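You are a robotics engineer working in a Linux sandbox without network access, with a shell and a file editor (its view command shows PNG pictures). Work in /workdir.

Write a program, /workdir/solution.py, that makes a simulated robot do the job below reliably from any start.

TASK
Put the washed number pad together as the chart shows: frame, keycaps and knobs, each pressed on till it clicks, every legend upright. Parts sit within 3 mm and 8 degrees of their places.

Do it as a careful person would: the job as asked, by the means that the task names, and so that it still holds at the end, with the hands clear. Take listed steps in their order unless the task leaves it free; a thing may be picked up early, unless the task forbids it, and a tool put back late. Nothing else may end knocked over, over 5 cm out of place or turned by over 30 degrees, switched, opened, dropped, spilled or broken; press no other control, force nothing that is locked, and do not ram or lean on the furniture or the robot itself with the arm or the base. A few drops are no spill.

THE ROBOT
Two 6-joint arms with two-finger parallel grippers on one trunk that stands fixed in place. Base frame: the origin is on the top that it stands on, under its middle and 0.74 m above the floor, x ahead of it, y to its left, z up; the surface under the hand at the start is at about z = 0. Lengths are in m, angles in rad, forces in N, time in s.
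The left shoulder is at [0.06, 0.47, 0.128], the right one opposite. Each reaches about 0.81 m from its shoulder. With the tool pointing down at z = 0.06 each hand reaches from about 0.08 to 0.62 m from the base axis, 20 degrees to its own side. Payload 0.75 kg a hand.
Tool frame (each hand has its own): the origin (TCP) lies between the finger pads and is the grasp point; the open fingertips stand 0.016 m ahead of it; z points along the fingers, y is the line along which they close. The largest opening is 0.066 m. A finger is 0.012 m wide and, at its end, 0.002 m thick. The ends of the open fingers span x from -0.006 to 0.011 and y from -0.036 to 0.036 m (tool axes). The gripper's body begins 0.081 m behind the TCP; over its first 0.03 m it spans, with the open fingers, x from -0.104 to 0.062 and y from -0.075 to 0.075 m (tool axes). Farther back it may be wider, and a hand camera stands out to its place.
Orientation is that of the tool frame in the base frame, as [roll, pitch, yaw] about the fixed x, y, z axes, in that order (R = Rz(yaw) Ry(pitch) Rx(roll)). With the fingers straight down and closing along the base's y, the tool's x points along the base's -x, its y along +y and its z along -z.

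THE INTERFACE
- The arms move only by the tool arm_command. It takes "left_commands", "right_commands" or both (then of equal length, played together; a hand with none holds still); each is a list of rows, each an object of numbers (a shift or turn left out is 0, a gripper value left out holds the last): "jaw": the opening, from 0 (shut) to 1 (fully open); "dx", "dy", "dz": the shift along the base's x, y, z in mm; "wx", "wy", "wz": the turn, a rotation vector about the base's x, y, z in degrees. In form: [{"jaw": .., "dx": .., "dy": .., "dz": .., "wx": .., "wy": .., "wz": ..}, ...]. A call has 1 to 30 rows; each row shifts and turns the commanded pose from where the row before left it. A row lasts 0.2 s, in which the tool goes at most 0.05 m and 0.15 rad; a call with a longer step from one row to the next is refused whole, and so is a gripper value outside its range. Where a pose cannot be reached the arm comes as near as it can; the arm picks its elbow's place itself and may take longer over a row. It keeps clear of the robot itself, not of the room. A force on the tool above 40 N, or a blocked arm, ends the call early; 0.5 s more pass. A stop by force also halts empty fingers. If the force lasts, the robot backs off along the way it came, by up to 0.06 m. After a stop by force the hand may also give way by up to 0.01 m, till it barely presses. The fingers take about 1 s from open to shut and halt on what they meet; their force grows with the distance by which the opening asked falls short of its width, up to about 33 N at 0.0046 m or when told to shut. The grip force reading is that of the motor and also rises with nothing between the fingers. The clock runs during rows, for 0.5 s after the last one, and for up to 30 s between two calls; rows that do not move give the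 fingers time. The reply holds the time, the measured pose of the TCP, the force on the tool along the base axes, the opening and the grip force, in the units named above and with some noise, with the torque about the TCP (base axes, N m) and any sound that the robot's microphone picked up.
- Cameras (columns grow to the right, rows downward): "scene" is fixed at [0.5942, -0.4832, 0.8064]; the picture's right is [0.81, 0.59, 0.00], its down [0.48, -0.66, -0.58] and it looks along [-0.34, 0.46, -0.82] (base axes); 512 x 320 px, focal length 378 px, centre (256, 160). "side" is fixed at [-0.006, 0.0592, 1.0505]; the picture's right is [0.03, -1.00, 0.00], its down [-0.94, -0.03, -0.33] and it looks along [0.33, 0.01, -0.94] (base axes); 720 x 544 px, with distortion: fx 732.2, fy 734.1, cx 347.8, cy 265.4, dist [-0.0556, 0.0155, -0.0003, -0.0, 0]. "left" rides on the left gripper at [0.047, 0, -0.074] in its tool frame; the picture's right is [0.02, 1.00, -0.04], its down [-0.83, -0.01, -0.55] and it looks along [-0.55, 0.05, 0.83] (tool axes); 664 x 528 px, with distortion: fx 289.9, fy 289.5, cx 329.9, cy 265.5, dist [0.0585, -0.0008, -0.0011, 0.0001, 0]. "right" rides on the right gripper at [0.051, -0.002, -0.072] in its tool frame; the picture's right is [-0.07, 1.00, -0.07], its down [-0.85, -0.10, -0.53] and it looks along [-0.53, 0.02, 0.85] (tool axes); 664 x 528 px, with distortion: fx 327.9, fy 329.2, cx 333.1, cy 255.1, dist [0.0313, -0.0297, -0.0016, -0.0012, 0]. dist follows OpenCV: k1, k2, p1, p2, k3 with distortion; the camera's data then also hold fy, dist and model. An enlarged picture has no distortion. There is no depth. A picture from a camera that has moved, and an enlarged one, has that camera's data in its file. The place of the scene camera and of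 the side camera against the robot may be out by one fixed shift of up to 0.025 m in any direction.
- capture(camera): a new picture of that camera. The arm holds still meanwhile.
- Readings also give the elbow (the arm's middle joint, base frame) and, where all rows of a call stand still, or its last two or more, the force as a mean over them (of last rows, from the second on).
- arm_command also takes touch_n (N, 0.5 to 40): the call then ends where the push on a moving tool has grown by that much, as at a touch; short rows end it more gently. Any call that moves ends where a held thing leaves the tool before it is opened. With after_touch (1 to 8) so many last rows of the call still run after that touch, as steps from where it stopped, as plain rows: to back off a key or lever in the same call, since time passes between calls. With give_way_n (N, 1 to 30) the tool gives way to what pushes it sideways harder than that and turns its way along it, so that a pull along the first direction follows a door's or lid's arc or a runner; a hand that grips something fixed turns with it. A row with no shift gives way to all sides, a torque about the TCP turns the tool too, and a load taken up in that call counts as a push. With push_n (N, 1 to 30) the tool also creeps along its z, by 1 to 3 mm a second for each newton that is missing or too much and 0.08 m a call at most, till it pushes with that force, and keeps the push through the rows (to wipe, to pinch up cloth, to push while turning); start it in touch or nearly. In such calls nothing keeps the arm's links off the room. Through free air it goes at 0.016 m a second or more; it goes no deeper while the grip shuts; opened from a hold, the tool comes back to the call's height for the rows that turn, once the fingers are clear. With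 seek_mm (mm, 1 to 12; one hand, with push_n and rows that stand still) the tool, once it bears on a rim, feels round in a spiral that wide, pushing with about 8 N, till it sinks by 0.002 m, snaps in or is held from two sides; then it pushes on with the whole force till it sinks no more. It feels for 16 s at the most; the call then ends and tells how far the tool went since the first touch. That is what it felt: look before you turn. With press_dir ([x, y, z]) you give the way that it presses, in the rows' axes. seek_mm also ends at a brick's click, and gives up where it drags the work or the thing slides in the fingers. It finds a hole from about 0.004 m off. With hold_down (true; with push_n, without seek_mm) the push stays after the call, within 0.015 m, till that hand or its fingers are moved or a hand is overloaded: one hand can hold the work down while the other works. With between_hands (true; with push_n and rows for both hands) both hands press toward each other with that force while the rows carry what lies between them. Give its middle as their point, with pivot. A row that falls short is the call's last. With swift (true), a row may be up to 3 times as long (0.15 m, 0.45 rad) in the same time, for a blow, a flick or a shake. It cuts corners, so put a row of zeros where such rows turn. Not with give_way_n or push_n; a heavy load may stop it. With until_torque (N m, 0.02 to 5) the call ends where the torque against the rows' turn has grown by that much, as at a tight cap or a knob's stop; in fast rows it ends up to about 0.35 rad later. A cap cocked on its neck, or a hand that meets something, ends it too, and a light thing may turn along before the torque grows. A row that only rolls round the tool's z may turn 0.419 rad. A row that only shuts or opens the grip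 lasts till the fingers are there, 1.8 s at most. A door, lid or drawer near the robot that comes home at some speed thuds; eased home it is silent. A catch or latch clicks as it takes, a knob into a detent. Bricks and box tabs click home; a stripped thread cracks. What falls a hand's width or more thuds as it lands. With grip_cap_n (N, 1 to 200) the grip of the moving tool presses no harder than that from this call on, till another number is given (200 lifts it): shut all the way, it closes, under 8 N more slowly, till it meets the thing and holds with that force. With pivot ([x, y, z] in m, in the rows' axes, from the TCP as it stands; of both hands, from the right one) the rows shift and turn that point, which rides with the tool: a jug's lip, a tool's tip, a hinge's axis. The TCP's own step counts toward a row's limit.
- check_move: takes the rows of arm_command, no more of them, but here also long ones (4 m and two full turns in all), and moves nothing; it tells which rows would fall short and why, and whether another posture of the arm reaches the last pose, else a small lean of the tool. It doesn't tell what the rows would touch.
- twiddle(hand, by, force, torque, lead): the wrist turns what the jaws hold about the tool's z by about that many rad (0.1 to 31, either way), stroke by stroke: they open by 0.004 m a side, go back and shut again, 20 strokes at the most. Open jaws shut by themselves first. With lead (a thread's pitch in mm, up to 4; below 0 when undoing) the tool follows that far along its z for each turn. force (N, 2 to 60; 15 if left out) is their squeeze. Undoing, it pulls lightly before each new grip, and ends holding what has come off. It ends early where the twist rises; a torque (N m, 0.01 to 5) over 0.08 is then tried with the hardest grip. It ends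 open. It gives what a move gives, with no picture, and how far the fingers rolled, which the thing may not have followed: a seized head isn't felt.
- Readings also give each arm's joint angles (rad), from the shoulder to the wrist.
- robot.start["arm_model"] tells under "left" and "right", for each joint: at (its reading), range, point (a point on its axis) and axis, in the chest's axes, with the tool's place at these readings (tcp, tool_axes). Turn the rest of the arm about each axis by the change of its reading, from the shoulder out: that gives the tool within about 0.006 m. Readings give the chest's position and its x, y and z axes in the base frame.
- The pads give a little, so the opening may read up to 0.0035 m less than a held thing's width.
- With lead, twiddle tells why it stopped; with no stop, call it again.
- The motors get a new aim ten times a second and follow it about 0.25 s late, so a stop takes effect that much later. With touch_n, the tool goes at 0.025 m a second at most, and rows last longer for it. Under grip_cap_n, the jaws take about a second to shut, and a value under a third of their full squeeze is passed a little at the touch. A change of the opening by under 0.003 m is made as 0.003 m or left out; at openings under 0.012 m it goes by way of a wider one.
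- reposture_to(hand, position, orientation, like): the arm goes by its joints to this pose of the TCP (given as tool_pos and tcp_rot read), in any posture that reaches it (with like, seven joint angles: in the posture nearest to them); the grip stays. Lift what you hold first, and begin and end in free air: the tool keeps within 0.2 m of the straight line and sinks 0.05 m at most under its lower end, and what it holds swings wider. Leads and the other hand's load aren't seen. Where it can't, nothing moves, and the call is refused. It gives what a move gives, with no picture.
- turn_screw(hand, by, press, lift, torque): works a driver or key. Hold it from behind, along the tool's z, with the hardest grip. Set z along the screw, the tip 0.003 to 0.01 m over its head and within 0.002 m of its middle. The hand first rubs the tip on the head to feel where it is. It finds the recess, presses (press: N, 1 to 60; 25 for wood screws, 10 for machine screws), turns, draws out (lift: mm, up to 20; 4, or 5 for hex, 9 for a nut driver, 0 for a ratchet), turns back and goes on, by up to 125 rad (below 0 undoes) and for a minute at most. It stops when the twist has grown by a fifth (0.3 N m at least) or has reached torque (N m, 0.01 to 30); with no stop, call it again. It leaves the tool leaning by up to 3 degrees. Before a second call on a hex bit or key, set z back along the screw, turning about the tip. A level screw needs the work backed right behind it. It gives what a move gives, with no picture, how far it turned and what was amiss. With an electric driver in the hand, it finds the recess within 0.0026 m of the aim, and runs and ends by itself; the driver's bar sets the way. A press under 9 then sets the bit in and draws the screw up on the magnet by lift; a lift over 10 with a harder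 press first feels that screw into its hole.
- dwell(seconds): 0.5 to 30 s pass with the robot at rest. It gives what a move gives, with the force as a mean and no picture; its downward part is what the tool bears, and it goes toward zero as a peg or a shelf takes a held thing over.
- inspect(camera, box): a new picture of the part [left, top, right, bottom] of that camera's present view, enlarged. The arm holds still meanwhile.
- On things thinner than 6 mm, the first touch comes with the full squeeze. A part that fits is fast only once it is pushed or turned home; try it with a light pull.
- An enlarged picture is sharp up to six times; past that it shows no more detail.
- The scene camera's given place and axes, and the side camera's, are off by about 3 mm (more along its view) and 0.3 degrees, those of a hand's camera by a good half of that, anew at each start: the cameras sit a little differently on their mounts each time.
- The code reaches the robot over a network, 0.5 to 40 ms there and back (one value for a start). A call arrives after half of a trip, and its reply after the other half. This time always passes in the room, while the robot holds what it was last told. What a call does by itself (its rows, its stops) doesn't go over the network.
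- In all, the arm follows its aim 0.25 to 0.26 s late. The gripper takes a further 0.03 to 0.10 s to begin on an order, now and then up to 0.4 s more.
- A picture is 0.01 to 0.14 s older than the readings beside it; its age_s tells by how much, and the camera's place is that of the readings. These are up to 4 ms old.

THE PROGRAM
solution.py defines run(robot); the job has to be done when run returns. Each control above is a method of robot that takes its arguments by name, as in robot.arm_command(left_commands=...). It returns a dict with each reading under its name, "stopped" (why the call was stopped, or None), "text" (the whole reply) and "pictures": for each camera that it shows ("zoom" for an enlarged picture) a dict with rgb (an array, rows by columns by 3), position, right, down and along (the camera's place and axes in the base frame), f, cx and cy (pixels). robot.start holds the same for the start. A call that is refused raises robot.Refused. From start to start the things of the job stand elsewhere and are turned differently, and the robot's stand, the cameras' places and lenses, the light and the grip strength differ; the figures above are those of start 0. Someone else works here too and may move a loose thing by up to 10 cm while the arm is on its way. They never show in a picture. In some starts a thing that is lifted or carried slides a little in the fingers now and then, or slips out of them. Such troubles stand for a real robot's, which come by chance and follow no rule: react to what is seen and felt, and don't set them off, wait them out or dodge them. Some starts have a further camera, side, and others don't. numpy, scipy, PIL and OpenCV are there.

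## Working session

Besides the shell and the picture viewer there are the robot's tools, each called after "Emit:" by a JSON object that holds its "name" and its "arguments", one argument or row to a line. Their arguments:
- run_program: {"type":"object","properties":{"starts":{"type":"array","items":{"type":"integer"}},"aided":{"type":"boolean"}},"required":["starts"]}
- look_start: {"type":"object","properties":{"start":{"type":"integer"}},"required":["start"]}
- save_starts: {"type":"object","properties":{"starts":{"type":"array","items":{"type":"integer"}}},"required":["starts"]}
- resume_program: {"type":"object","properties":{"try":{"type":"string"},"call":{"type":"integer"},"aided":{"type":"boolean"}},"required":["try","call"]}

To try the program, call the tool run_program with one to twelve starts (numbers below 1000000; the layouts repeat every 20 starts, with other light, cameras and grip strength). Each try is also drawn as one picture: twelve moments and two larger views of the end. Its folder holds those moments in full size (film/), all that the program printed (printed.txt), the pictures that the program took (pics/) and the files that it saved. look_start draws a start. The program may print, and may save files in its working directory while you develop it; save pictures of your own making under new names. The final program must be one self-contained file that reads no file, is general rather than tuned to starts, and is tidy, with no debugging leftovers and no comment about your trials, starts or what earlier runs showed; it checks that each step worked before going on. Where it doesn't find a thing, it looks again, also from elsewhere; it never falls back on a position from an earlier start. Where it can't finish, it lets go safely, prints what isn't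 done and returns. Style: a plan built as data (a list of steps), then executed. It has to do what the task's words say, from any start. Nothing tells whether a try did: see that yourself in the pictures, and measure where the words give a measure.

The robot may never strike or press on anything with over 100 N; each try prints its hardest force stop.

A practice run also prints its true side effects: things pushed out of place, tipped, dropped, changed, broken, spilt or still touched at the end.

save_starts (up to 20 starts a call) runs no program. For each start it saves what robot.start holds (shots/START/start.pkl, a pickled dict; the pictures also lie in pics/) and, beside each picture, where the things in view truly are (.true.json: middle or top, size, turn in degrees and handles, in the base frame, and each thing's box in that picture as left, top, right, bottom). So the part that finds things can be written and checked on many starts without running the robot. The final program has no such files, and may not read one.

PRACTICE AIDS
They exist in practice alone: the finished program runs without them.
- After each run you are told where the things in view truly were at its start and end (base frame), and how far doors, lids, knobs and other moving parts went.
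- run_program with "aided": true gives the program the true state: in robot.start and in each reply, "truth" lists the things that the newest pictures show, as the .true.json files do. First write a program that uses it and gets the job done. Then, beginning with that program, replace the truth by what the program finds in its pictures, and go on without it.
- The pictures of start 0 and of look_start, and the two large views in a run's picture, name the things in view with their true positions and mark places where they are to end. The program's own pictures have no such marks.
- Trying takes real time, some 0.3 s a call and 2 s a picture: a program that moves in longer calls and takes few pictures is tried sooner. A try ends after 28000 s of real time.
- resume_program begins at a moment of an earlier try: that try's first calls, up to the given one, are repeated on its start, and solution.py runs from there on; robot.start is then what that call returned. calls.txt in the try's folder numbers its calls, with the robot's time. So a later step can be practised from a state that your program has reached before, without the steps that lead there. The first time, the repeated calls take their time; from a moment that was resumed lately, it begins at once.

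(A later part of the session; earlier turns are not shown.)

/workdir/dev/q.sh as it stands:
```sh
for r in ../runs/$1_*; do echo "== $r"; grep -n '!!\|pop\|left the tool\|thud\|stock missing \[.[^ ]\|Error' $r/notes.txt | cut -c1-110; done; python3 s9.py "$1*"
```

View /workdir/v/m.png

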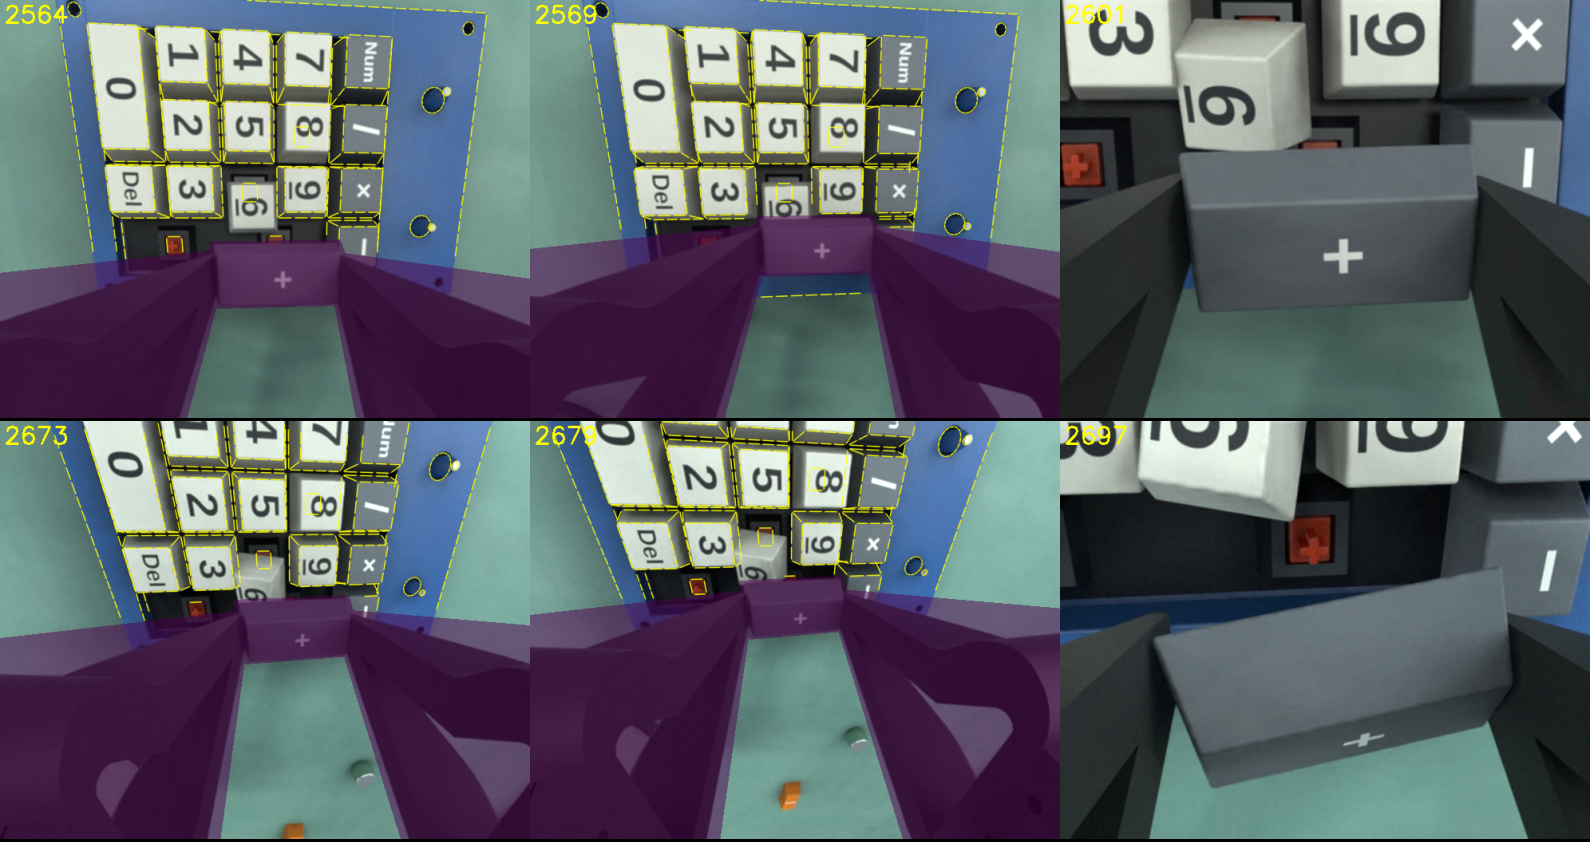

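```bash
cd /workdir; for k in 8 4 6; do awk "/===== $k/{f=1} f&&/!!/{print;exit} f" runs/033_start54/notes.txt | cut -c1-110 | grep -E "=====|on_seat|snap|pop|!!|bear|see False" | head -14; done
```

```text
[617] ===== 8 t 84.56
[638]     bear 2 [-0.9 -0.9 -1.2] F [-4.9 0.6 3.3]
[667]     bear 4 [0.4 0.2 -0.3] F [-2.0 -2.0 9.3]
[671]   on_seat True [-0.2 -0.1 5.8 0.5 0.4 -0.6]
[671]   on_seat True [-0.2 -0.1 5.8 0.5 0.4 -0.6]
[678]    see False [0.0 0.0 0.0 0.0 0.0 0.0] share 0.45
[685]    see False [0.0 0.0 0.0 0.0 0.0 0.0] share 0.36
[689]    see False [0.0 0.0 0.0 0.0 0.0 0.0] share 0.51
[689] !! 8 isn't on its seat
[1387] ===== 4 t 294.41
[1416]     bear 2 [0.2 -0.5 -1.2] F [11.6 0.8 13.2]
[1464]    arm_command None ['heard: snap']
[1464]     bear 4 [0.5 -0.0 -0.8] F [5.6 1.0 12.2]
[1473]   on_seat True [0.3 -0.3 5.6 -0.5 -0.1 -0.1]
[1473] ===== 5 t 304.12
[1493]     bear 2 [-0.0 0.3 -1.3] F [-0.7 0.1 5.5]
[1546] !! the left arm stopped: stopped in row 3 (left hand): the force on the tool passed its limit at 40 N (
[1671] ===== 6 t 327.29
[1696]     bear 4 [0.1 -0.2 0.0] F [9.1 -0.6 14.9]
[1700]   on_seat True [0.2 -0.5 4.9 0.3 0.2 -0.3]
[1700]   on_seat True [0.2 -0.5 4.9 0.3 0.2 -0.3]
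[1707]   on_seat False [4.9 0.7 6.0 -0.2 0.5 1.4]
[1715]   on_seat False [5.2 0.9 6.0 -0.2 0.1 1.6]
[1720]   on_seat False [4.8 1.0 5.7 -0.0 0.3 1.7]
[1720] !! 6 isn't on its seat
```

Emit:
{"name": "run_program", "arguments": {
  "starts": [74,66,62,83,85,59,64,97]
}}

```text
start 74: the program ran to its end; ended at 1592 s after 1514 calls; force stops 0; side effects: none; picture: runs/034_start74/film.png
truly, at the start (base frame, m): number pad middle [0.072, 0.191, 0.012], turned -68.0 degrees; top frame middle [0.35, 0.226, -0.003], turned 10.0 degrees; num lock keycap middle [0.274, -0.099, -0.001], turned -105.0 degrees; divide keycap middle [0.166, -0.343, -0.001], turned 135.0 degrees; times keycap middle [0.089, 0.346, -0.001], turned -34.0 degrees; minus keycap middle [0.261, 0.068, -0.001], turned 24.0 degrees; seven keycap middle [0.262, -0.043, -0.001], turned -84.0 degrees; eight keycap middle [0.101, -0.183, -0.001], turned 149.0 degrees; nine keycap middle [0.242, -0.257, -0.001], turned -74.0 degrees; plus keycap middle [0.03, -0.101, -0.001], turned 125.0 degrees; four keycap middle [0.406, -0.229, -0.001], turned -30.0 degrees; five keycap middle [0.269, -0.17, -0.001], turned 108.0 degrees; six keycap middle [0.195, 0.133, -0.001], turned 139.0 degrees; one keycap middle [0.187, -0.192, -0.001], turned -68.0 degrees; two keycap middle [0.188, 0.226, -0.001], turned 22.0 degrees; three keycap middle [0.456, -0.282, -0.001], turned 37.0 degrees
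truly, at the end (base frame, m): number pad middle [0.075, 0.199, 0.012], turned -69.0 degrees; top frame middle [0.075, 0.199, 0.019], turned -69.0 degrees; num lock keycap middle [0.09, 0.234, 0.027], turned 111.0 degrees; divide keycap middle [0.096, 0.217, 0.027], turned 110.0 degrees; times keycap middle [0.103, 0.199, 0.027], turned 110.0 degrees; minus keycap middle [0.11, 0.181, 0.027], turned 110.0 degrees; seven keycap middle [0.072, 0.228, 0.027], turned 111.0 degrees; eight keycap middle [0.079, 0.21, 0.027], turned 110.0 degrees; nine keycap middle [0.085, 0.192, 0.027], turned 111.0 degrees; plus keycap middle [0.083, 0.171, 0.027], turned 111.0 degrees; four keycap middle [0.054, 0.221, 0.027], turned 110.0 degrees; five keycap middle [0.061, 0.203, 0.027], turned 111.0 degrees; six keycap middle [0.068, 0.185, 0.027], turned 110.0 degrees; one keycap middle [0.036, 0.214, 0.027], turned 110.0 degrees; two keycap middle [0.043, 0.196, 0.027], turned 111.0 degrees; three keycap middle [0.05, 0.179, 0.027], turned 110.0 degrees
not fast []

start 66: the program ran to its end; ended at 1312 s after 1049 calls; force stops 0; side effects: none; picture: runs/034_start66/film.png
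truly, at the start (base frame, m): number pad middle [0.37, 0.016, 0.018], turned -78.0 degrees; top frame middle [0.431, 0.198, 0.002], turned 125.0 degrees; num lock keycap middle [0.357, 0.354, 0.005], turned -135.0 degrees; divide keycap middle [0.27, 0.197, 0.005], turned -151.0 degrees; times keycap middle [0.457, -0.05, 0.005], turned -49.0 degrees; minus keycap middle [0.44, -0.217, 0.005], turned -69.0 degrees; seven keycap middle [0.209, 0.003, 0.005], turned -120.0 degrees; eight keycap middle [0.246, -0.066, 0.005], turned -163.0 degrees; nine keycap middle [0.317, -0.114, 0.005], turned -61.0 degrees; plus keycap middle [0.282, -0.334, 0.005], turned -43.0 degrees; four keycap middle [0.215, 0.275, 0.005], turned -56.0 degrees; five keycap middle [0.115, 0.28, 0.005], turned -9.0 degrees; six keycap middle [0.394, -0.106, 0.005], turned -93.0 degrees; one keycap middle [0.325, 0.139, 0.005], turned 138.0 degrees; two keycap middle [0.082, 0.202, 0.005], turned 161.0 degrees; three keycap middle [0.414, -0.174, 0.005], turned -121.0 degrees
truly, at the end (base frame, m): number pad middle [0.369, 0.021, 0.018], turned -76.0 degrees; top frame middle [0.369, 0.021, 0.025], turned -76.0 degrees; num lock keycap middle [0.387, 0.056, 0.033], turned 103.0 degrees; divide keycap middle [0.392, 0.037, 0.033], turned 103.0 degrees; times keycap middle [0.397, 0.018, 0.033], turned 104.0 degrees; minus keycap middle [0.401, 0.0, 0.033], turned 104.0 degrees; seven keycap middle [0.369, 0.051, 0.033], turned 104.0 degrees; eight keycap middle [0.373, 0.032, 0.033], turned 104.0 degrees; nine keycap middle [0.378, 0.014, 0.033], turned 104.0 degrees; plus keycap middle [0.373, -0.007, 0.033], turned 104.0 degrees; four keycap middle [0.35, 0.046, 0.033], turned 104.0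 degrees; five keycap middle [0.355, 0.028, 0.033], turned 104.0 degrees; six keycap middle [0.359, 0.009, 0.033], turned 104.0 degrees; one keycap middle [0.331, 0.042, 0.033], turned 104.0 degrees; two keycap middle [0.336, 0.023, 0.033], turned 103.0 degrees; three keycap middle [0.34, 0.005, 0.033], turned 104.0 degrees
not fast []

start 62: the program ran to its end; ended at 1321 s after 1153 calls; force stops 0; side effects: none; picture: runs/034_start62/film.png
truly, at the start (base frame, m): number pad middle [0.286, 0.012, 0.014], turned -98.0 degrees; top frame middle [0.316, 0.204, -0.001], turned -90.0 degrees; divide keycap middle [0.268, 0.091, 0.001], turned -104.0 degrees; times keycap middle [0.377, -0.023, 0.001], turned 168.0 degrees; minus keycap middle [0.254, -0.211, 0.001], turned -48.0 degrees; seven keycap middle [0.128, 0.08, 0.001], turned 42.0 degrees; eight keycap middle [0.183, -0.069, 0.001], turned 166.0 degrees; nine keycap middle [0.223, 0.099, 0.001], turned -131.0 degrees; plus keycap middle [0.152, -0.339, 0.001], turned -137.0 degrees; four keycap middle [0.108, -0.196, 0.001], turned 61.0 degrees; five keycap middle [0.249, -0.16, 0.001], turned 61.0 degrees; six keycap middle [0.047, 0.321, 0.001], turned -150.0 degrees; one keycap middle [0.075, -0.036, 0.001], turned -141.0 degrees; two keycap middle [0.312, -0.124, 0.001], turned 20.0 degrees; three keycap middle [0.235, 0.377, 0.001], turned 15.0 degrees; enter keycap middle [0.238, 0.317, 0.001], turned -75.0 degrees
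truly, at the end (base frame, m): number pad middle [0.284, 0.02, 0.014], turned -100.0 degrees; top frame middle [0.284, 0.02, 0.02], turned -100.0 degrees; num lock keycap middle [0.313, 0.042, 0.028], turned 80.0 degrees; divide keycap middle [0.31, 0.025, 0.028], turned 80.0 degrees; times keycap middle [0.306, 0.007, 0.028], turned 79.0 degrees; minus keycap middle [0.303, -0.01, 0.028], turned 80.0 degrees; seven keycap middle [0.295, 0.045, 0.028], turned 80.0 degrees; eight keycap middle [0.292, 0.028, 0.028], turned 79.0 degrees; nine keycap middle [0.289, 0.01, 0.028], turned 80.0 degrees; plus keycap middle [0.277, -0.006, 0.028], turned 80.0 degrees; four keycap middle [0.278, 0.048, 0.028], turned 80.0 degrees; five keycap middle [0.275, 0.031, 0.028], turned 80.0 degrees; six keycap middle [0.272, 0.013, 0.028], turned 80.0 degrees; one keycap middle [0.26, 0.052, 0.028], turned 80.0 degrees; two keycap middle [0.257, 0.034, 0.028], turned 80.0 degrees; three keycap middle [0.254, 0.017, 0.028], turned 80.0 degrees
not fast []

start 83: the program ran to its end; ended at 1645 s after 1423 calls; force stops 1, the hardest at 40 N; side effects: none; picture: runs/034_start83/film.png
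truly, at the start (base frame, m): number pad middle [0.405, -0.133, 0.016], turned 14.0 degrees; top frame middle [0.387, 0.088, 0.001], turned -97.0 degrees; num lock keycap middle [0.113, -0.334, 0.003], turned -65.0 degrees; divide keycap middle [0.342, 0.18, 0.003], turned 9.0 degrees; times keycap middle [0.35, -0.411, 0.003], turned -54.0 degrees; minus keycap middle [0.281, 0.192, 0.003], turned 115.0 degrees; seven keycap middle [0.262, -0.067, 0.003], turned -176.0 degrees; eight keycap middle [0.131, 0.304, 0.003], turned -143.0 degrees; nine keycap middle [0.4, -0.24, 0.003], turned 75.0 degrees; plus keycap middle [0.481, -0.105, 0.003], turned 113.0 degrees; four keycap middle [0.42, 0.165, 0.003], turned -27.0 degrees; five keycap middle [0.237, -0.167, 0.003], turned -160.0 degrees; six keycap middle [0.178, 0.182, 0.003], turned -41.0 degrees; one keycap middle [0.441, -0.385, 0.003], turned 37.0 degrees; two keycap middle [0.455, -0.429, 0.003], turned -139.0 degrees; three keycap middle [0.462, 0.154, 0.003], turned -94.0 degrees
truly, at the end (base frame, m): number pad middle [0.398, -0.137, 0.016], turned 13.0 degrees; top frame middle [0.398, -0.137, 0.022], turned 13.0 degrees; num lock keycap middle [0.367, -0.119, 0.03], turned -168.0 degrees; divide keycap middle [0.384, -0.115, 0.03], turned -168.0 degrees; times keycap middle [0.401, -0.111, 0.03], turned -168.0 degrees; minus keycap middle [0.419, -0.107, 0.03], turned -168.0 degrees; seven keycap middle [0.371, -0.137, 0.03], turned -168.0 degrees; eight keycap middle [0.388, -0.133, 0.03], turned -168.0 degrees; nine keycap middle [0.405, -0.129, 0.03], turned -167.0 degrees; plus keycap middle [0.425, -0.134, 0.03], turned -167.0 degrees; four keycap middle [0.374, -0.154, 0.03], turned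 -167.0 degrees; five keycap middle [0.392, -0.15, 0.03], turned -167.0 degrees; six keycap middle [0.409, -0.146, 0.03], turned -167.0 degrees; one keycap middle [0.378, -0.171, 0.03], turned -167.0 degrees; two keycap middle [0.396, -0.167, 0.03], turned -167.0 degrees; three keycap middle [0.413, -0.164, 0.03], turned -167.0 degrees
not fast []

start 85: the program ran to its end; ended at 1519 s after 1429 calls; force stops 0; side effects: none; picture: runs/034_start85/film.png
truly, at the start (base frame, m): number pad middle [0.147, -0.285, 0.012], turned 86.0 degrees; top frame middle [0.459, 0.054, -0.003], turned 76.0 degrees; num lock keycap middle [0.362, -0.067, -0.001], turned -22.0 degrees; divide keycap middle [0.383, -0.133, -0.001], turned 146.0 degrees; times keycap middle [0.385, 0.343, -0.001], turned 123.0 degrees; minus keycap middle [0.266, -0.066, -0.001], turned -27.0 degrees; seven keycap middle [0.427, -0.205, -0.001], turned -159.0 degrees; eight keycap middle [0.377, -0.442, -0.001], turned -12.0 degrees; nine keycap middle [0.033, -0.324, -0.001], turned 129.0 degrees; plus keycap middle [0.239, 0.269, -0.001], turned 152.0 degrees; four keycap middle [0.384, -0.227, -0.001], turned -78.0 degrees; five keycap middle [0.297, -0.154, -0.001], turned -78.0 degrees; six keycap middle [0.258, -0.021, -0.001], turned 53.0 degrees; one keycap middle [0.393, -0.393, -0.001], turned 101.0 degrees; two keycap middle [0.222, 0.104, -0.001], turned 39.0 degrees; three keycap middle [0.312, -0.031, -0.001], turned -104.0 degrees
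truly, at the end (base frame, m): number pad middle [0.145, -0.292, 0.012], turned 84.0 degrees; top frame middle [0.145, -0.292, 0.018], turned 84.0 degrees; num lock keycap middle [0.118, -0.316, 0.026], turned -96.0 degrees; divide keycap middle [0.12, -0.298, 0.026], turned -95.0 degrees; times keycap middle [0.122, -0.28, 0.026], turned -96.0 degrees; minus keycap middle [0.124, -0.263, 0.026], turned -96.0 degrees; seven keycap middle [0.136, -0.318, 0.026], turned -96.0 degrees; eight keycap middle [0.138, -0.3, 0.026], turned -96.0 degrees; nine keycap middle [0.139, -0.282, 0.026], turned -96.0 degrees; plus keycap middle [0.15, -0.266, 0.026], turned -96.0 degrees; four keycap middle [0.153, -0.32, 0.026], turned -96.0 degrees; five keycap middle [0.155, -0.302, 0.026], turned -96.0 degrees; six keycap middle [0.157, -0.284, 0.026], turned -96.0 degrees; one keycap middle [0.171, -0.321, 0.026], turned -96.0 degrees; two keycap middle [0.173, -0.304, 0.026], turned -96.0 degrees; three keycap middle [0.175, -0.286, 0.026], turned -96.0 degrees
not fast []

start 59: the program ran to its end; ended at 1609 s after 1343 calls; force stops 1, the hardest at 40 N; side effects: none; picture: runs/034_start59/film.png
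truly, at the start (base frame, m): number pad middle [0.307, 0.074, 0.011], turned -160.0 degrees; top frame middle [0.342, 0.286, -0.005], turned 18.0 degrees; num lock keycap middle [0.176, -0.185, -0.002], turned -30.0 degrees; divide keycap middle [0.165, -0.075, -0.002], turned -33.0 degrees; times keycap middle [0.251, 0.19, -0.002], turned -77.0 degrees; minus keycap middle [0.18, 0.146, -0.002], turned -3.0 degrees; seven keycap middle [0.043, -0.173, -0.002], turned -19.0 degrees; eight keycap middle [0.237, -0.269, -0.002], turned 127.0 degrees; nine keycap middle [0.101, 0.23, -0.002], turned 51.0 degrees; plus keycap middle [0.425, -0.046, -0.002], turned 100.0 degrees; four keycap middle [0.399, 0.15, -0.002], turned 87.0 degrees; five keycap middle [0.358, -0.096, -0.002], turned -57.0 degrees; six keycap middle [0.095, 0.287, -0.002], turned -119.0 degrees; one keycap middle [0.061, 0.129, -0.002], turned -66.0 degrees; two keycap middle [0.412, -0.237, -0.002], turned -56.0 degrees; three keycap middle [0.195, 0.207, -0.002], turned 23.0 degrees
truly, at the end (base frame, m): number pad middle [0.306, 0.067, 0.011], turned -158.0 degrees; top frame middle [0.306, 0.067, 0.017], turned -158.0 degrees; num lock keycap middle [0.343, 0.054, 0.026], turned 22.0 degrees; divide keycap middle [0.325, 0.047, 0.026], turned 23.0 degrees; times keycap middle [0.308, 0.039, 0.026], turned 22.0 degrees; minus keycap middle [0.29, 0.032, 0.026], turned 22.0 degrees; seven keycap middle [0.335, 0.071, 0.026], turned 23.0 degrees; eight keycap middle [0.318, 0.064, 0.026], turned 22.0 degrees; nine keycap middle [0.3, 0.057, 0.026], turned 22.0 degrees; plus keycap middle [0.279, 0.058, 0.026], turned 23.0 degrees; four keycap middle [0.328, 0.089, 0.026], turned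 22.0 degrees; five keycap middle [0.311, 0.082, 0.026], turned 22.0 degrees; six keycap middle [0.293, 0.074, 0.026], turned 22.0 degrees; one keycap middle [0.321, 0.107, 0.026], turned 23.0 degrees; two keycap middle [0.303, 0.099, 0.026], turned 22.0 degrees; three keycap middle [0.286, 0.092, 0.026], turned 22.0 degrees
not fast []

start 64: the program ran to its end; ended at 2421 s after 2502 calls; force stops 2, the hardest at 40 N; side effects: none; picture: runs/034_start64/film.png
truly, at the start (base frame, m): number pad middle [0.198, -0.027, 0.014], turned 105.0 degrees; top frame middle [0.289, 0.126, 0.0], turned -79.0 degrees; num lock keycap middle [0.152, -0.139, 0.002], turned -42.0 degrees; divide keycap middle [0.369, 0.022, 0.002], turned -162.0 degrees; times keycap middle [0.213, 0.346, 0.002], turned 71.0 degrees; minus keycap middle [0.239, 0.295, 0.002], turned -11.0 degrees; seven keycap middle [0.204, -0.318, 0.002], turned -177.0 degrees; eight keycap middle [0.223, -0.263, 0.002], turned -175.0 degrees; nine keycap middle [0.367, -0.111, 0.002], turned -131.0 degrees; plus keycap middle [0.206, -0.405, 0.002], turned 90.0 degrees; four keycap middle [0.303, -0.109, 0.002], turned 173.0 degrees; five keycap middle [0.386, -0.311, 0.002], turned -9.0 degrees; six keycap middle [0.334, -0.129, 0.002], turned 85.0 degrees; one keycap middle [0.094, -0.248, 0.002], turned -166.0 degrees; two keycap middle [0.178, 0.23, 0.002], turned 43.0 degrees; three keycap middle [0.319, 0.038, 0.002], turned 89.0 degrees
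truly, at the end (base frame, m): number pad middle [0.196, -0.03, 0.014], turned 107.0 degrees; top frame middle [0.196, -0.03, 0.02], turned 107.0 degrees; num lock keycap middle [0.18, -0.062, 0.028], turned -72.0 degrees; divide keycap middle [0.175, -0.045, 0.028], turned -73.0 degrees; times keycap middle [0.17, -0.028, 0.028], turned -73.0 degrees; minus keycap middle [0.165, -0.011, 0.028], turned -73.0 degrees; seven keycap middle [0.197, -0.057, 0.028], turned -73.0 degrees; eight keycap middle [0.192, -0.04, 0.028], turned -73.0 degrees; nine keycap middle [0.187, -0.023, 0.028], turned -73.0 degrees; plus keycap middle [0.19, -0.004, 0.028], turned -73.0 degrees; four keycap middle [0.214, -0.052, 0.028], turned -73.0 degrees; five keycap middle [0.209, -0.035, 0.028], turned -73.0 degrees; six keycap middle [0.204, -0.018, 0.028], turned -73.0 degrees; one keycap middle [0.231, -0.047, 0.028], turned -73.0 degrees; two keycap middle [0.226, -0.03, 0.028], turned -73.0 degrees; three keycap middle [0.221, -0.013, 0.028], turned -73.0 degrees
not fast ['right knob']

start 97: the program ran to its end; ended at 1282 s after 1108 calls; force stops 0; side effects: none; picture: runs/034_start97/film.png
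truly, at the start (base frame, m): number pad middle [0.355, -0.02, 0.01], turned 83.0 degrees; top frame middle [0.257, 0.216, -0.005], turned -180.0 degrees; num lock keycap middle [0.37, 0.293, -0.003], turned 110.0 degrees; divide keycap middle [0.23, -0.33, -0.003], turned -45.0 degrees; times keycap middle [0.331, -0.12, -0.003], turned 97.0 degrees; minus keycap middle [0.245, -0.009, -0.003], turned 128.0 degrees; seven keycap middle [0.142, -0.024, -0.003], turned -127.0 degrees; eight keycap middle [0.257, -0.424, -0.003], turned 53.0 degrees; nine keycap middle [0.086, -0.07, -0.003], turned -42.0 degrees; plus keycap middle [0.358, -0.169, -0.003], turned -15.0 degrees; four keycap middle [0.176, 0.003, -0.003], turned 30.0 degrees; five keycap middle [0.141, -0.3, -0.003], turned -126.0 degrees; six keycap middle [0.386, 0.186, -0.003], turned -166.0 degrees; one keycap middle [0.142, 0.212, -0.003], turned -41.0 degrees; two keycap middle [0.365, -0.33, -0.003], turned -16.0 degrees; three keycap middle [0.392, 0.366, -0.003], turned 66.0 degrees
truly, at the end (base frame, m): number pad middle [0.352, -0.027, 0.01], turned 81.0 degrees; top frame middle [0.352, -0.027, 0.016], turned 81.0 degrees; num lock keycap middle [0.324, -0.049, 0.024], turned -100.0 degrees; divide keycap middle [0.327, -0.032, 0.024], turned -99.0 degrees; times keycap middle [0.329, -0.014, 0.024], turned -99.0 degrees; minus keycap middle [0.332, 0.004, 0.024], turned -99.0 degrees; seven keycap middle [0.341, -0.052, 0.024], turned -99.0 degrees; eight keycap middle [0.344, -0.035, 0.024], turned -101.0 degrees; nine keycap middle [0.347, -0.017, 0.024], turned -99.0 degrees; plus keycap middle [0.359, 0.0, 0.024], turned -99.0 degrees; four keycap middle [0.359, -0.055,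 0.024], turned -99.0 degrees; five keycap middle [0.362, -0.037, 0.024], turned -99.0 degrees; six keycap middle [0.365, -0.02, 0.024], turned -99.0 degrees; one keycap middle [0.377, -0.058, 0.024], turned -99.0 degrees; two keycap middle [0.38, -0.04, 0.024], turned -99.0 degrees; three keycap middle [0.383, -0.023, 0.024], turned -100.0 degrees
not fast []
```

```bash
cd /workdir/dev; bash q.sh 034 | cut -c1-170; awk '/===== right knob/,0' ../runs/034_start64/notes.txt | cut -c1-130 | grep -v find | head -70
```

```text
== ../runs/034_start59
348:[629] !! 5 doesn't go onto its seat
702:[1105] !! Enter doesn't click in this grip
910:[1343] !! The number pad is together.
== ../runs/034_start62
756:[1153] !! The number pad is together.
== ../runs/034_start64
387:[742] !! 2 doesn't click in this grip
724:[1190] !! left knob isn't where it was
783:[1379] !! right knob isn't on its seat
784:[1442] stock missing ['right knob'] s 0.93 unknown [269.5 -15.5] [18.8 -556.7] [32.2 600.7] [42.0 615.0] [
794:[1525] stock missing ['right knob'] s 0.93 unknown [269.9 -17.6] [344.5 590.5] [453.4 586.4] [112.3 371.2]
816:[1568] !! right knob isn't to be seen
817:[1634] stock missing ['right knob'] s 0.93 unknown [270.5 -13.5] [19.0 -554.2] [32.0 602.1] [44.3 615.2] [
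833:[1733] stock missing ['right knob'] s 0.93 unknown [269.6 -15.7] [347.3 591.7] [451.9 585.6] [102.0 369.4]
857:[1791] !! right knob isn't to be seen
869:[1863] stock missing ['right knob'] s 0.93 unknown [270.7 -10.2] [18.0 -555.0] [30.6 601.9] [44.9 614.7] [
886:[1892] !! the fingers missed right knob
887:[1956] stock missing ['right knob'] s 0.93 unknown [270.5 -11.5] [19.2 -557.9] [36.8 605.3] [88.0 370.0] [
897:[2044] stock missing ['right knob'] s 0.93 unknown [270.5 -13.2] [346.2 590.1] [457.6 584.0] [111.4 371.7]
926:[2101] !! right knob isn't to be seen
927:[2167] stock missing ['right knob'] s 0.93 unknown [269.6 -12.1] [18.0 -555.0] [33.2 601.5] [48.0 606.0] [
941:[2257] stock missing ['right knob'] s 0.93 unknown [269.0 -12.8] [454.3 585.9] [26.0 366.0] [100.4 369.4] 
964:[2301] !! right knob isn't where it was
965:[2363] stock missing ['right knob'] s 0.93 unknown [270.5 -16.0] [25.0 601.7] [18.0 -556.0] [50.0 607.0] [
975:[2446] stock missing ['right knob'] s 0.93 unknown [270.5 -17.1] [456.5 584.6] [107.1 370.9] [125.9 582.6]
1000:[2498] !! right knob isn't to be seen
1001:[2502] !! Not done: right knob
== ../runs/034_start66
712:[1049] !! The number pad is together.
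== ../runs/034_start74
11:[183] !! frame isn't where it was
236:[538] !! x isn't in the hand as it should be
901:[1514] !! The number pad is together.
== ../runs/034_start83
541:[950] !! 3 doesn't click in this grip
617:[1055] !! the fingers don't get down beside Del
929:[1423] !! The number pad is together.
== ../runs/034_start85
9:[165] !! frame isn't where it was
16:[182]    arm_command stopped in row 9 (left hand): the held thing left the tool; the commanded pose is now 
17:[182] !! the left arm stopped: stopped in row 9 (left hand): the held thing left the tool; the commanded po
347:[767] !! 5 doesn't click in this grip
839:[1429] !! The number pad is together.
== ../runs/034_start97
630:[990] !! right knob isn't where it was
676:[1108] !! The number pad is together.
034 59 8 |r10 h4.6/r5:9@2.1 h4.7/r5:24@-1.7* T5.2
034 59 5 |r-10 h5.7/r0:9@4.4 h5.9/r1:9@3.6 h5.8/r0:9@8.7 h6.0/r0:14@1.6 h5.9/r0:29@-0.1 h6.0/r0:9@2.0 !! |l0 h5.1/r-5:29@-1.5* T5.5
034 59 Enter |l0 h3.9/r6:29@-0.1 h4.0/r6:24S@-0.9 !! |l0 h4.0/r5:29@-0.4 h3.8/r5:19@-0.0* T6.3
034 64 2 |l0 h4.8/r3:29@-0.0 h4.8/r3:24S@1.0 !! |r0 h4.4/r-5:14@-1.6* T6.0
034 66 x |r10 h3.9/r0:9@1.6 h3.9/r0:24@-2.6* T4.6
034 66 0 |l0 h4.4/r0:9@1.5 h4.4/r0:9@-0.7* T6.1
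034 83 6 |l0 |r0 h4.3/r-5:29@1.3 h4.3/r-5:14@-0.9* T6.2
034 83 3 |l0 |r0 h3.6/r-5:24S@0.2 h3.6/r-5:29@-0.2 !! |r0 h4.5/r-5:14@-1.2* T5.5
034 83 Enter |r0 h4.1/r5:29@-0.4 h4.2/r5:24@-2.2* T6.2
034 85 5 |r0 h5.0/r3:29@-0.3 h5.1/r3:29@-0.5 !! |r0 h4.6/r-5:19@-1.0* T6.3
[1324] ===== right knob t 191.98
[1325] choose left at [350.8 252.0 -5.3] pt [0.0 0.0 4.7] lean 0 cost 0.00 2.35 None
[1329]    see True [-2.4 -4.2 1.4 0.0 0.0 0.0] share 0.77
[1333]     settle [-0.2 0.7 -2.3] -> [-0.1 -0.1 -0.1] [-0.3 -0.5 -0.0] 2
[1334]     gap 0.00 15.50
[1335]    see True [-0.0 -0.2 0.1 0.0 0.0 0.0] share 0.82
[1335]    held [0.2 0.2 5.3] roll 0.66
[1342]    see True [0.0 0.0 -0.0 0.0 0.0 0.0] share 0.78
[1342]    held [0.2 0.2 5.3] roll 0.66
[1343]    pad True [-1.2 0.7 0.4 0.2 0.2 -0.0] share 0.83
[1345]     settle [0.7 0.6 1.0] -> [0.7 0.6 1.0] [-0.2 -0.1 0.0] 0
[1346]    see True [0.2 0.5 -1.2 0.0 0.0 0.0] share 0.84
[1346]    held [-0.1 -0.2 6.5] roll 0.66
[1347]    pad True [-0.3 -0.0 0.1 -0.2 0.3 -0.1] share 0.80
[1349]     settle [1.1 0.2 -0.3] -> [-0.2 -0.0 0.4] [-0.5 -0.3 -0.0] 2
[1353]     bear 4 [4.5 3.1 1.9] F [14.5 1.7 13.0]
[1355]     pressed [4.6 3.1 1.9] F [-7.5 -0.2 -2.1] drift [-0.0 -0.0 -0.0 0.1 -0.3 0.0]
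[1357]     gap 19.00 19.50
[1364]    pad True [0.6 -0.3 -0.3 0.2 -0.2 0.1] share 0.81
[1365]    see False [0.0 0.0 0.0 0.0 0.0 0.0] share 0.28
[1369]    pad True [3.5 -1.3 -2.6 0.2 -0.2 0.1] share 0.79
[1373]    pad True [-3.0 1.3 3.0 -0.4 0.1 -0.2] share 0.80
[1374]    see True [-5.4 -7.5 -0.0 0.0 0.0 0.0] share 0.41
[1374]   on_seat False [-5.7 -8.1 10.9 0.0 0.0 0.0]
[1378]    pad True [-0.0 1.0 -0.9 0.1 -0.1 0.1] share 0.88
[1379]    see True [-6.4 -4.2 0.0 0.0 0.0 0.0] share 0.31
[1379]   on_seat False [-6.9 -4.5 10.9 0.0 0.0 0.0]
[1379] !! right knob isn't on its seat
[1442] stock missing ['right knob'] s 0.93 unknown [269.5 -15.5] [18.8 -556.7] [32.2 600.7] [42.0 615.0] [140.0 603.0]
[1459] examine None False
[1525] stock missing ['right knob'] s 0.93 unknown [269.9 -17.6] [344.5 590.5] [453.4 586.4] [112.3 371.2] [126.7 590.2] [243.4 59
[1553] examine None False
[1558]    pad True [1.7 -2.7 -1.4 0.2 0.2 -0.0] share 0.82
[1562]    pad True [-1.5 2.9 0.9 -0.4 -0.7 0.1] share 0.89
[1563]    see True [-7.9 -5.0 0.1 0.0 0.0 0.0] share 0.52
[1563]   on_seat False [-8.5 -5.3 11.0 0.0 0.0 0.0]
[1567]    pad True [0.7 -0.8 1.2 0.7 0.4 -0.1] share 0.77
[1568]    see False [0.0 0.0 0.0 0.0 0.0 0.0] share 0.37
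[1568] !! right knob isn't to be seen
[1634] stock missing ['right knob'] s 0.93 unknown [270.5 -13.5] [19.0 -554.2] [32.0 602.1] [44.3 615.2] [82.6 371.2] [131.6 598.4
[1667] examine None False
[1733] stock missing ['right knob'] s 0.93 unknown [269.6 -15.7] [347.3 591.7] [451.9 585.6] [102.0 369.4] [128.5 592.8] [141.4 -5
[1776] examine None False
[1781]    pad True [0.5 -2.3 -1.6 -0.4 0.2 -0.1] share 0.83
[1785]    pad True [-1.2 3.2 0.7 -0.2 -0.7 0.1] share 0.86
[1786]    see True [-7.9 -5.4 1.2 0.0 0.0 0.0] share 0.64
[1786]   on_seat False [-8.4 -5.8 12.1 0.0 0.0 0.0]
[1790]    pad True [0.8 -1.2 0.9 0.6 0.5 0.1] share 0.80
[1791]    see False [0.0 0.0 0.0 0.0 0.0 0.0] share 0.37
[1791] !! right knob isn't to be seen
[1791] ===== check t 285.71
[1795]    pad True [0.6 -2.1 -1.8 -0.4 0.2 -0.2] share 0.82
[1796]    pad True [0.3 -0.3 -1.6 -0.4 0.1 -0.1] share 0.83
[1797]    see True [-0.2 0.2 2.0 0.0 -0.0 0.2] share 0.92
[1797]   on_seat True [-0.2 0.2 2.6 0.0 -0.0 0.2]
[1798]    pad True [-0.1 0.1 1.1 0.3 -0.2 0.1] share 0.87
[1799]    see True [-0.0 0.6 -2.4 0.0 0.0 0.0] share 0.87
[1799]   on_seat True [-0.0 0.6 5.6 0.0 0.0 0.0]
[1799] ===== frame t 296.12
[1799] ===== left knob t 296.12
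[1799] ===== right knob t 296.12
[1863] stock missing ['right knob'] s 0.93 unknown [270.7 -10.2] [18.0 -555.0] [30.6 601.9] [44.9 614.7] [134.9 600.1] [455.0 582.
[1884] examine 16.64 False
[1884] take left -0.57 1.40
[1888]    see True [10.9 11.6 -0.0 0.0 -0.0 -0.5] share 0.62
[1891]     settle [0.4 -0.6 -1.2] -> [0.8 -0.3 0.4] [0.4 -0.5 -0.1] 1
[1892]     gap 0.00 0.00
[1892] !! the fingers missed right knob
[1956] stock missing ['right knob'] s 0.93 unknown [270.5 -11.5] [19.2 -557.9] [36.8 605.3] [88.0 370.0] [130.8 597.1]
[1978] examine None False
```

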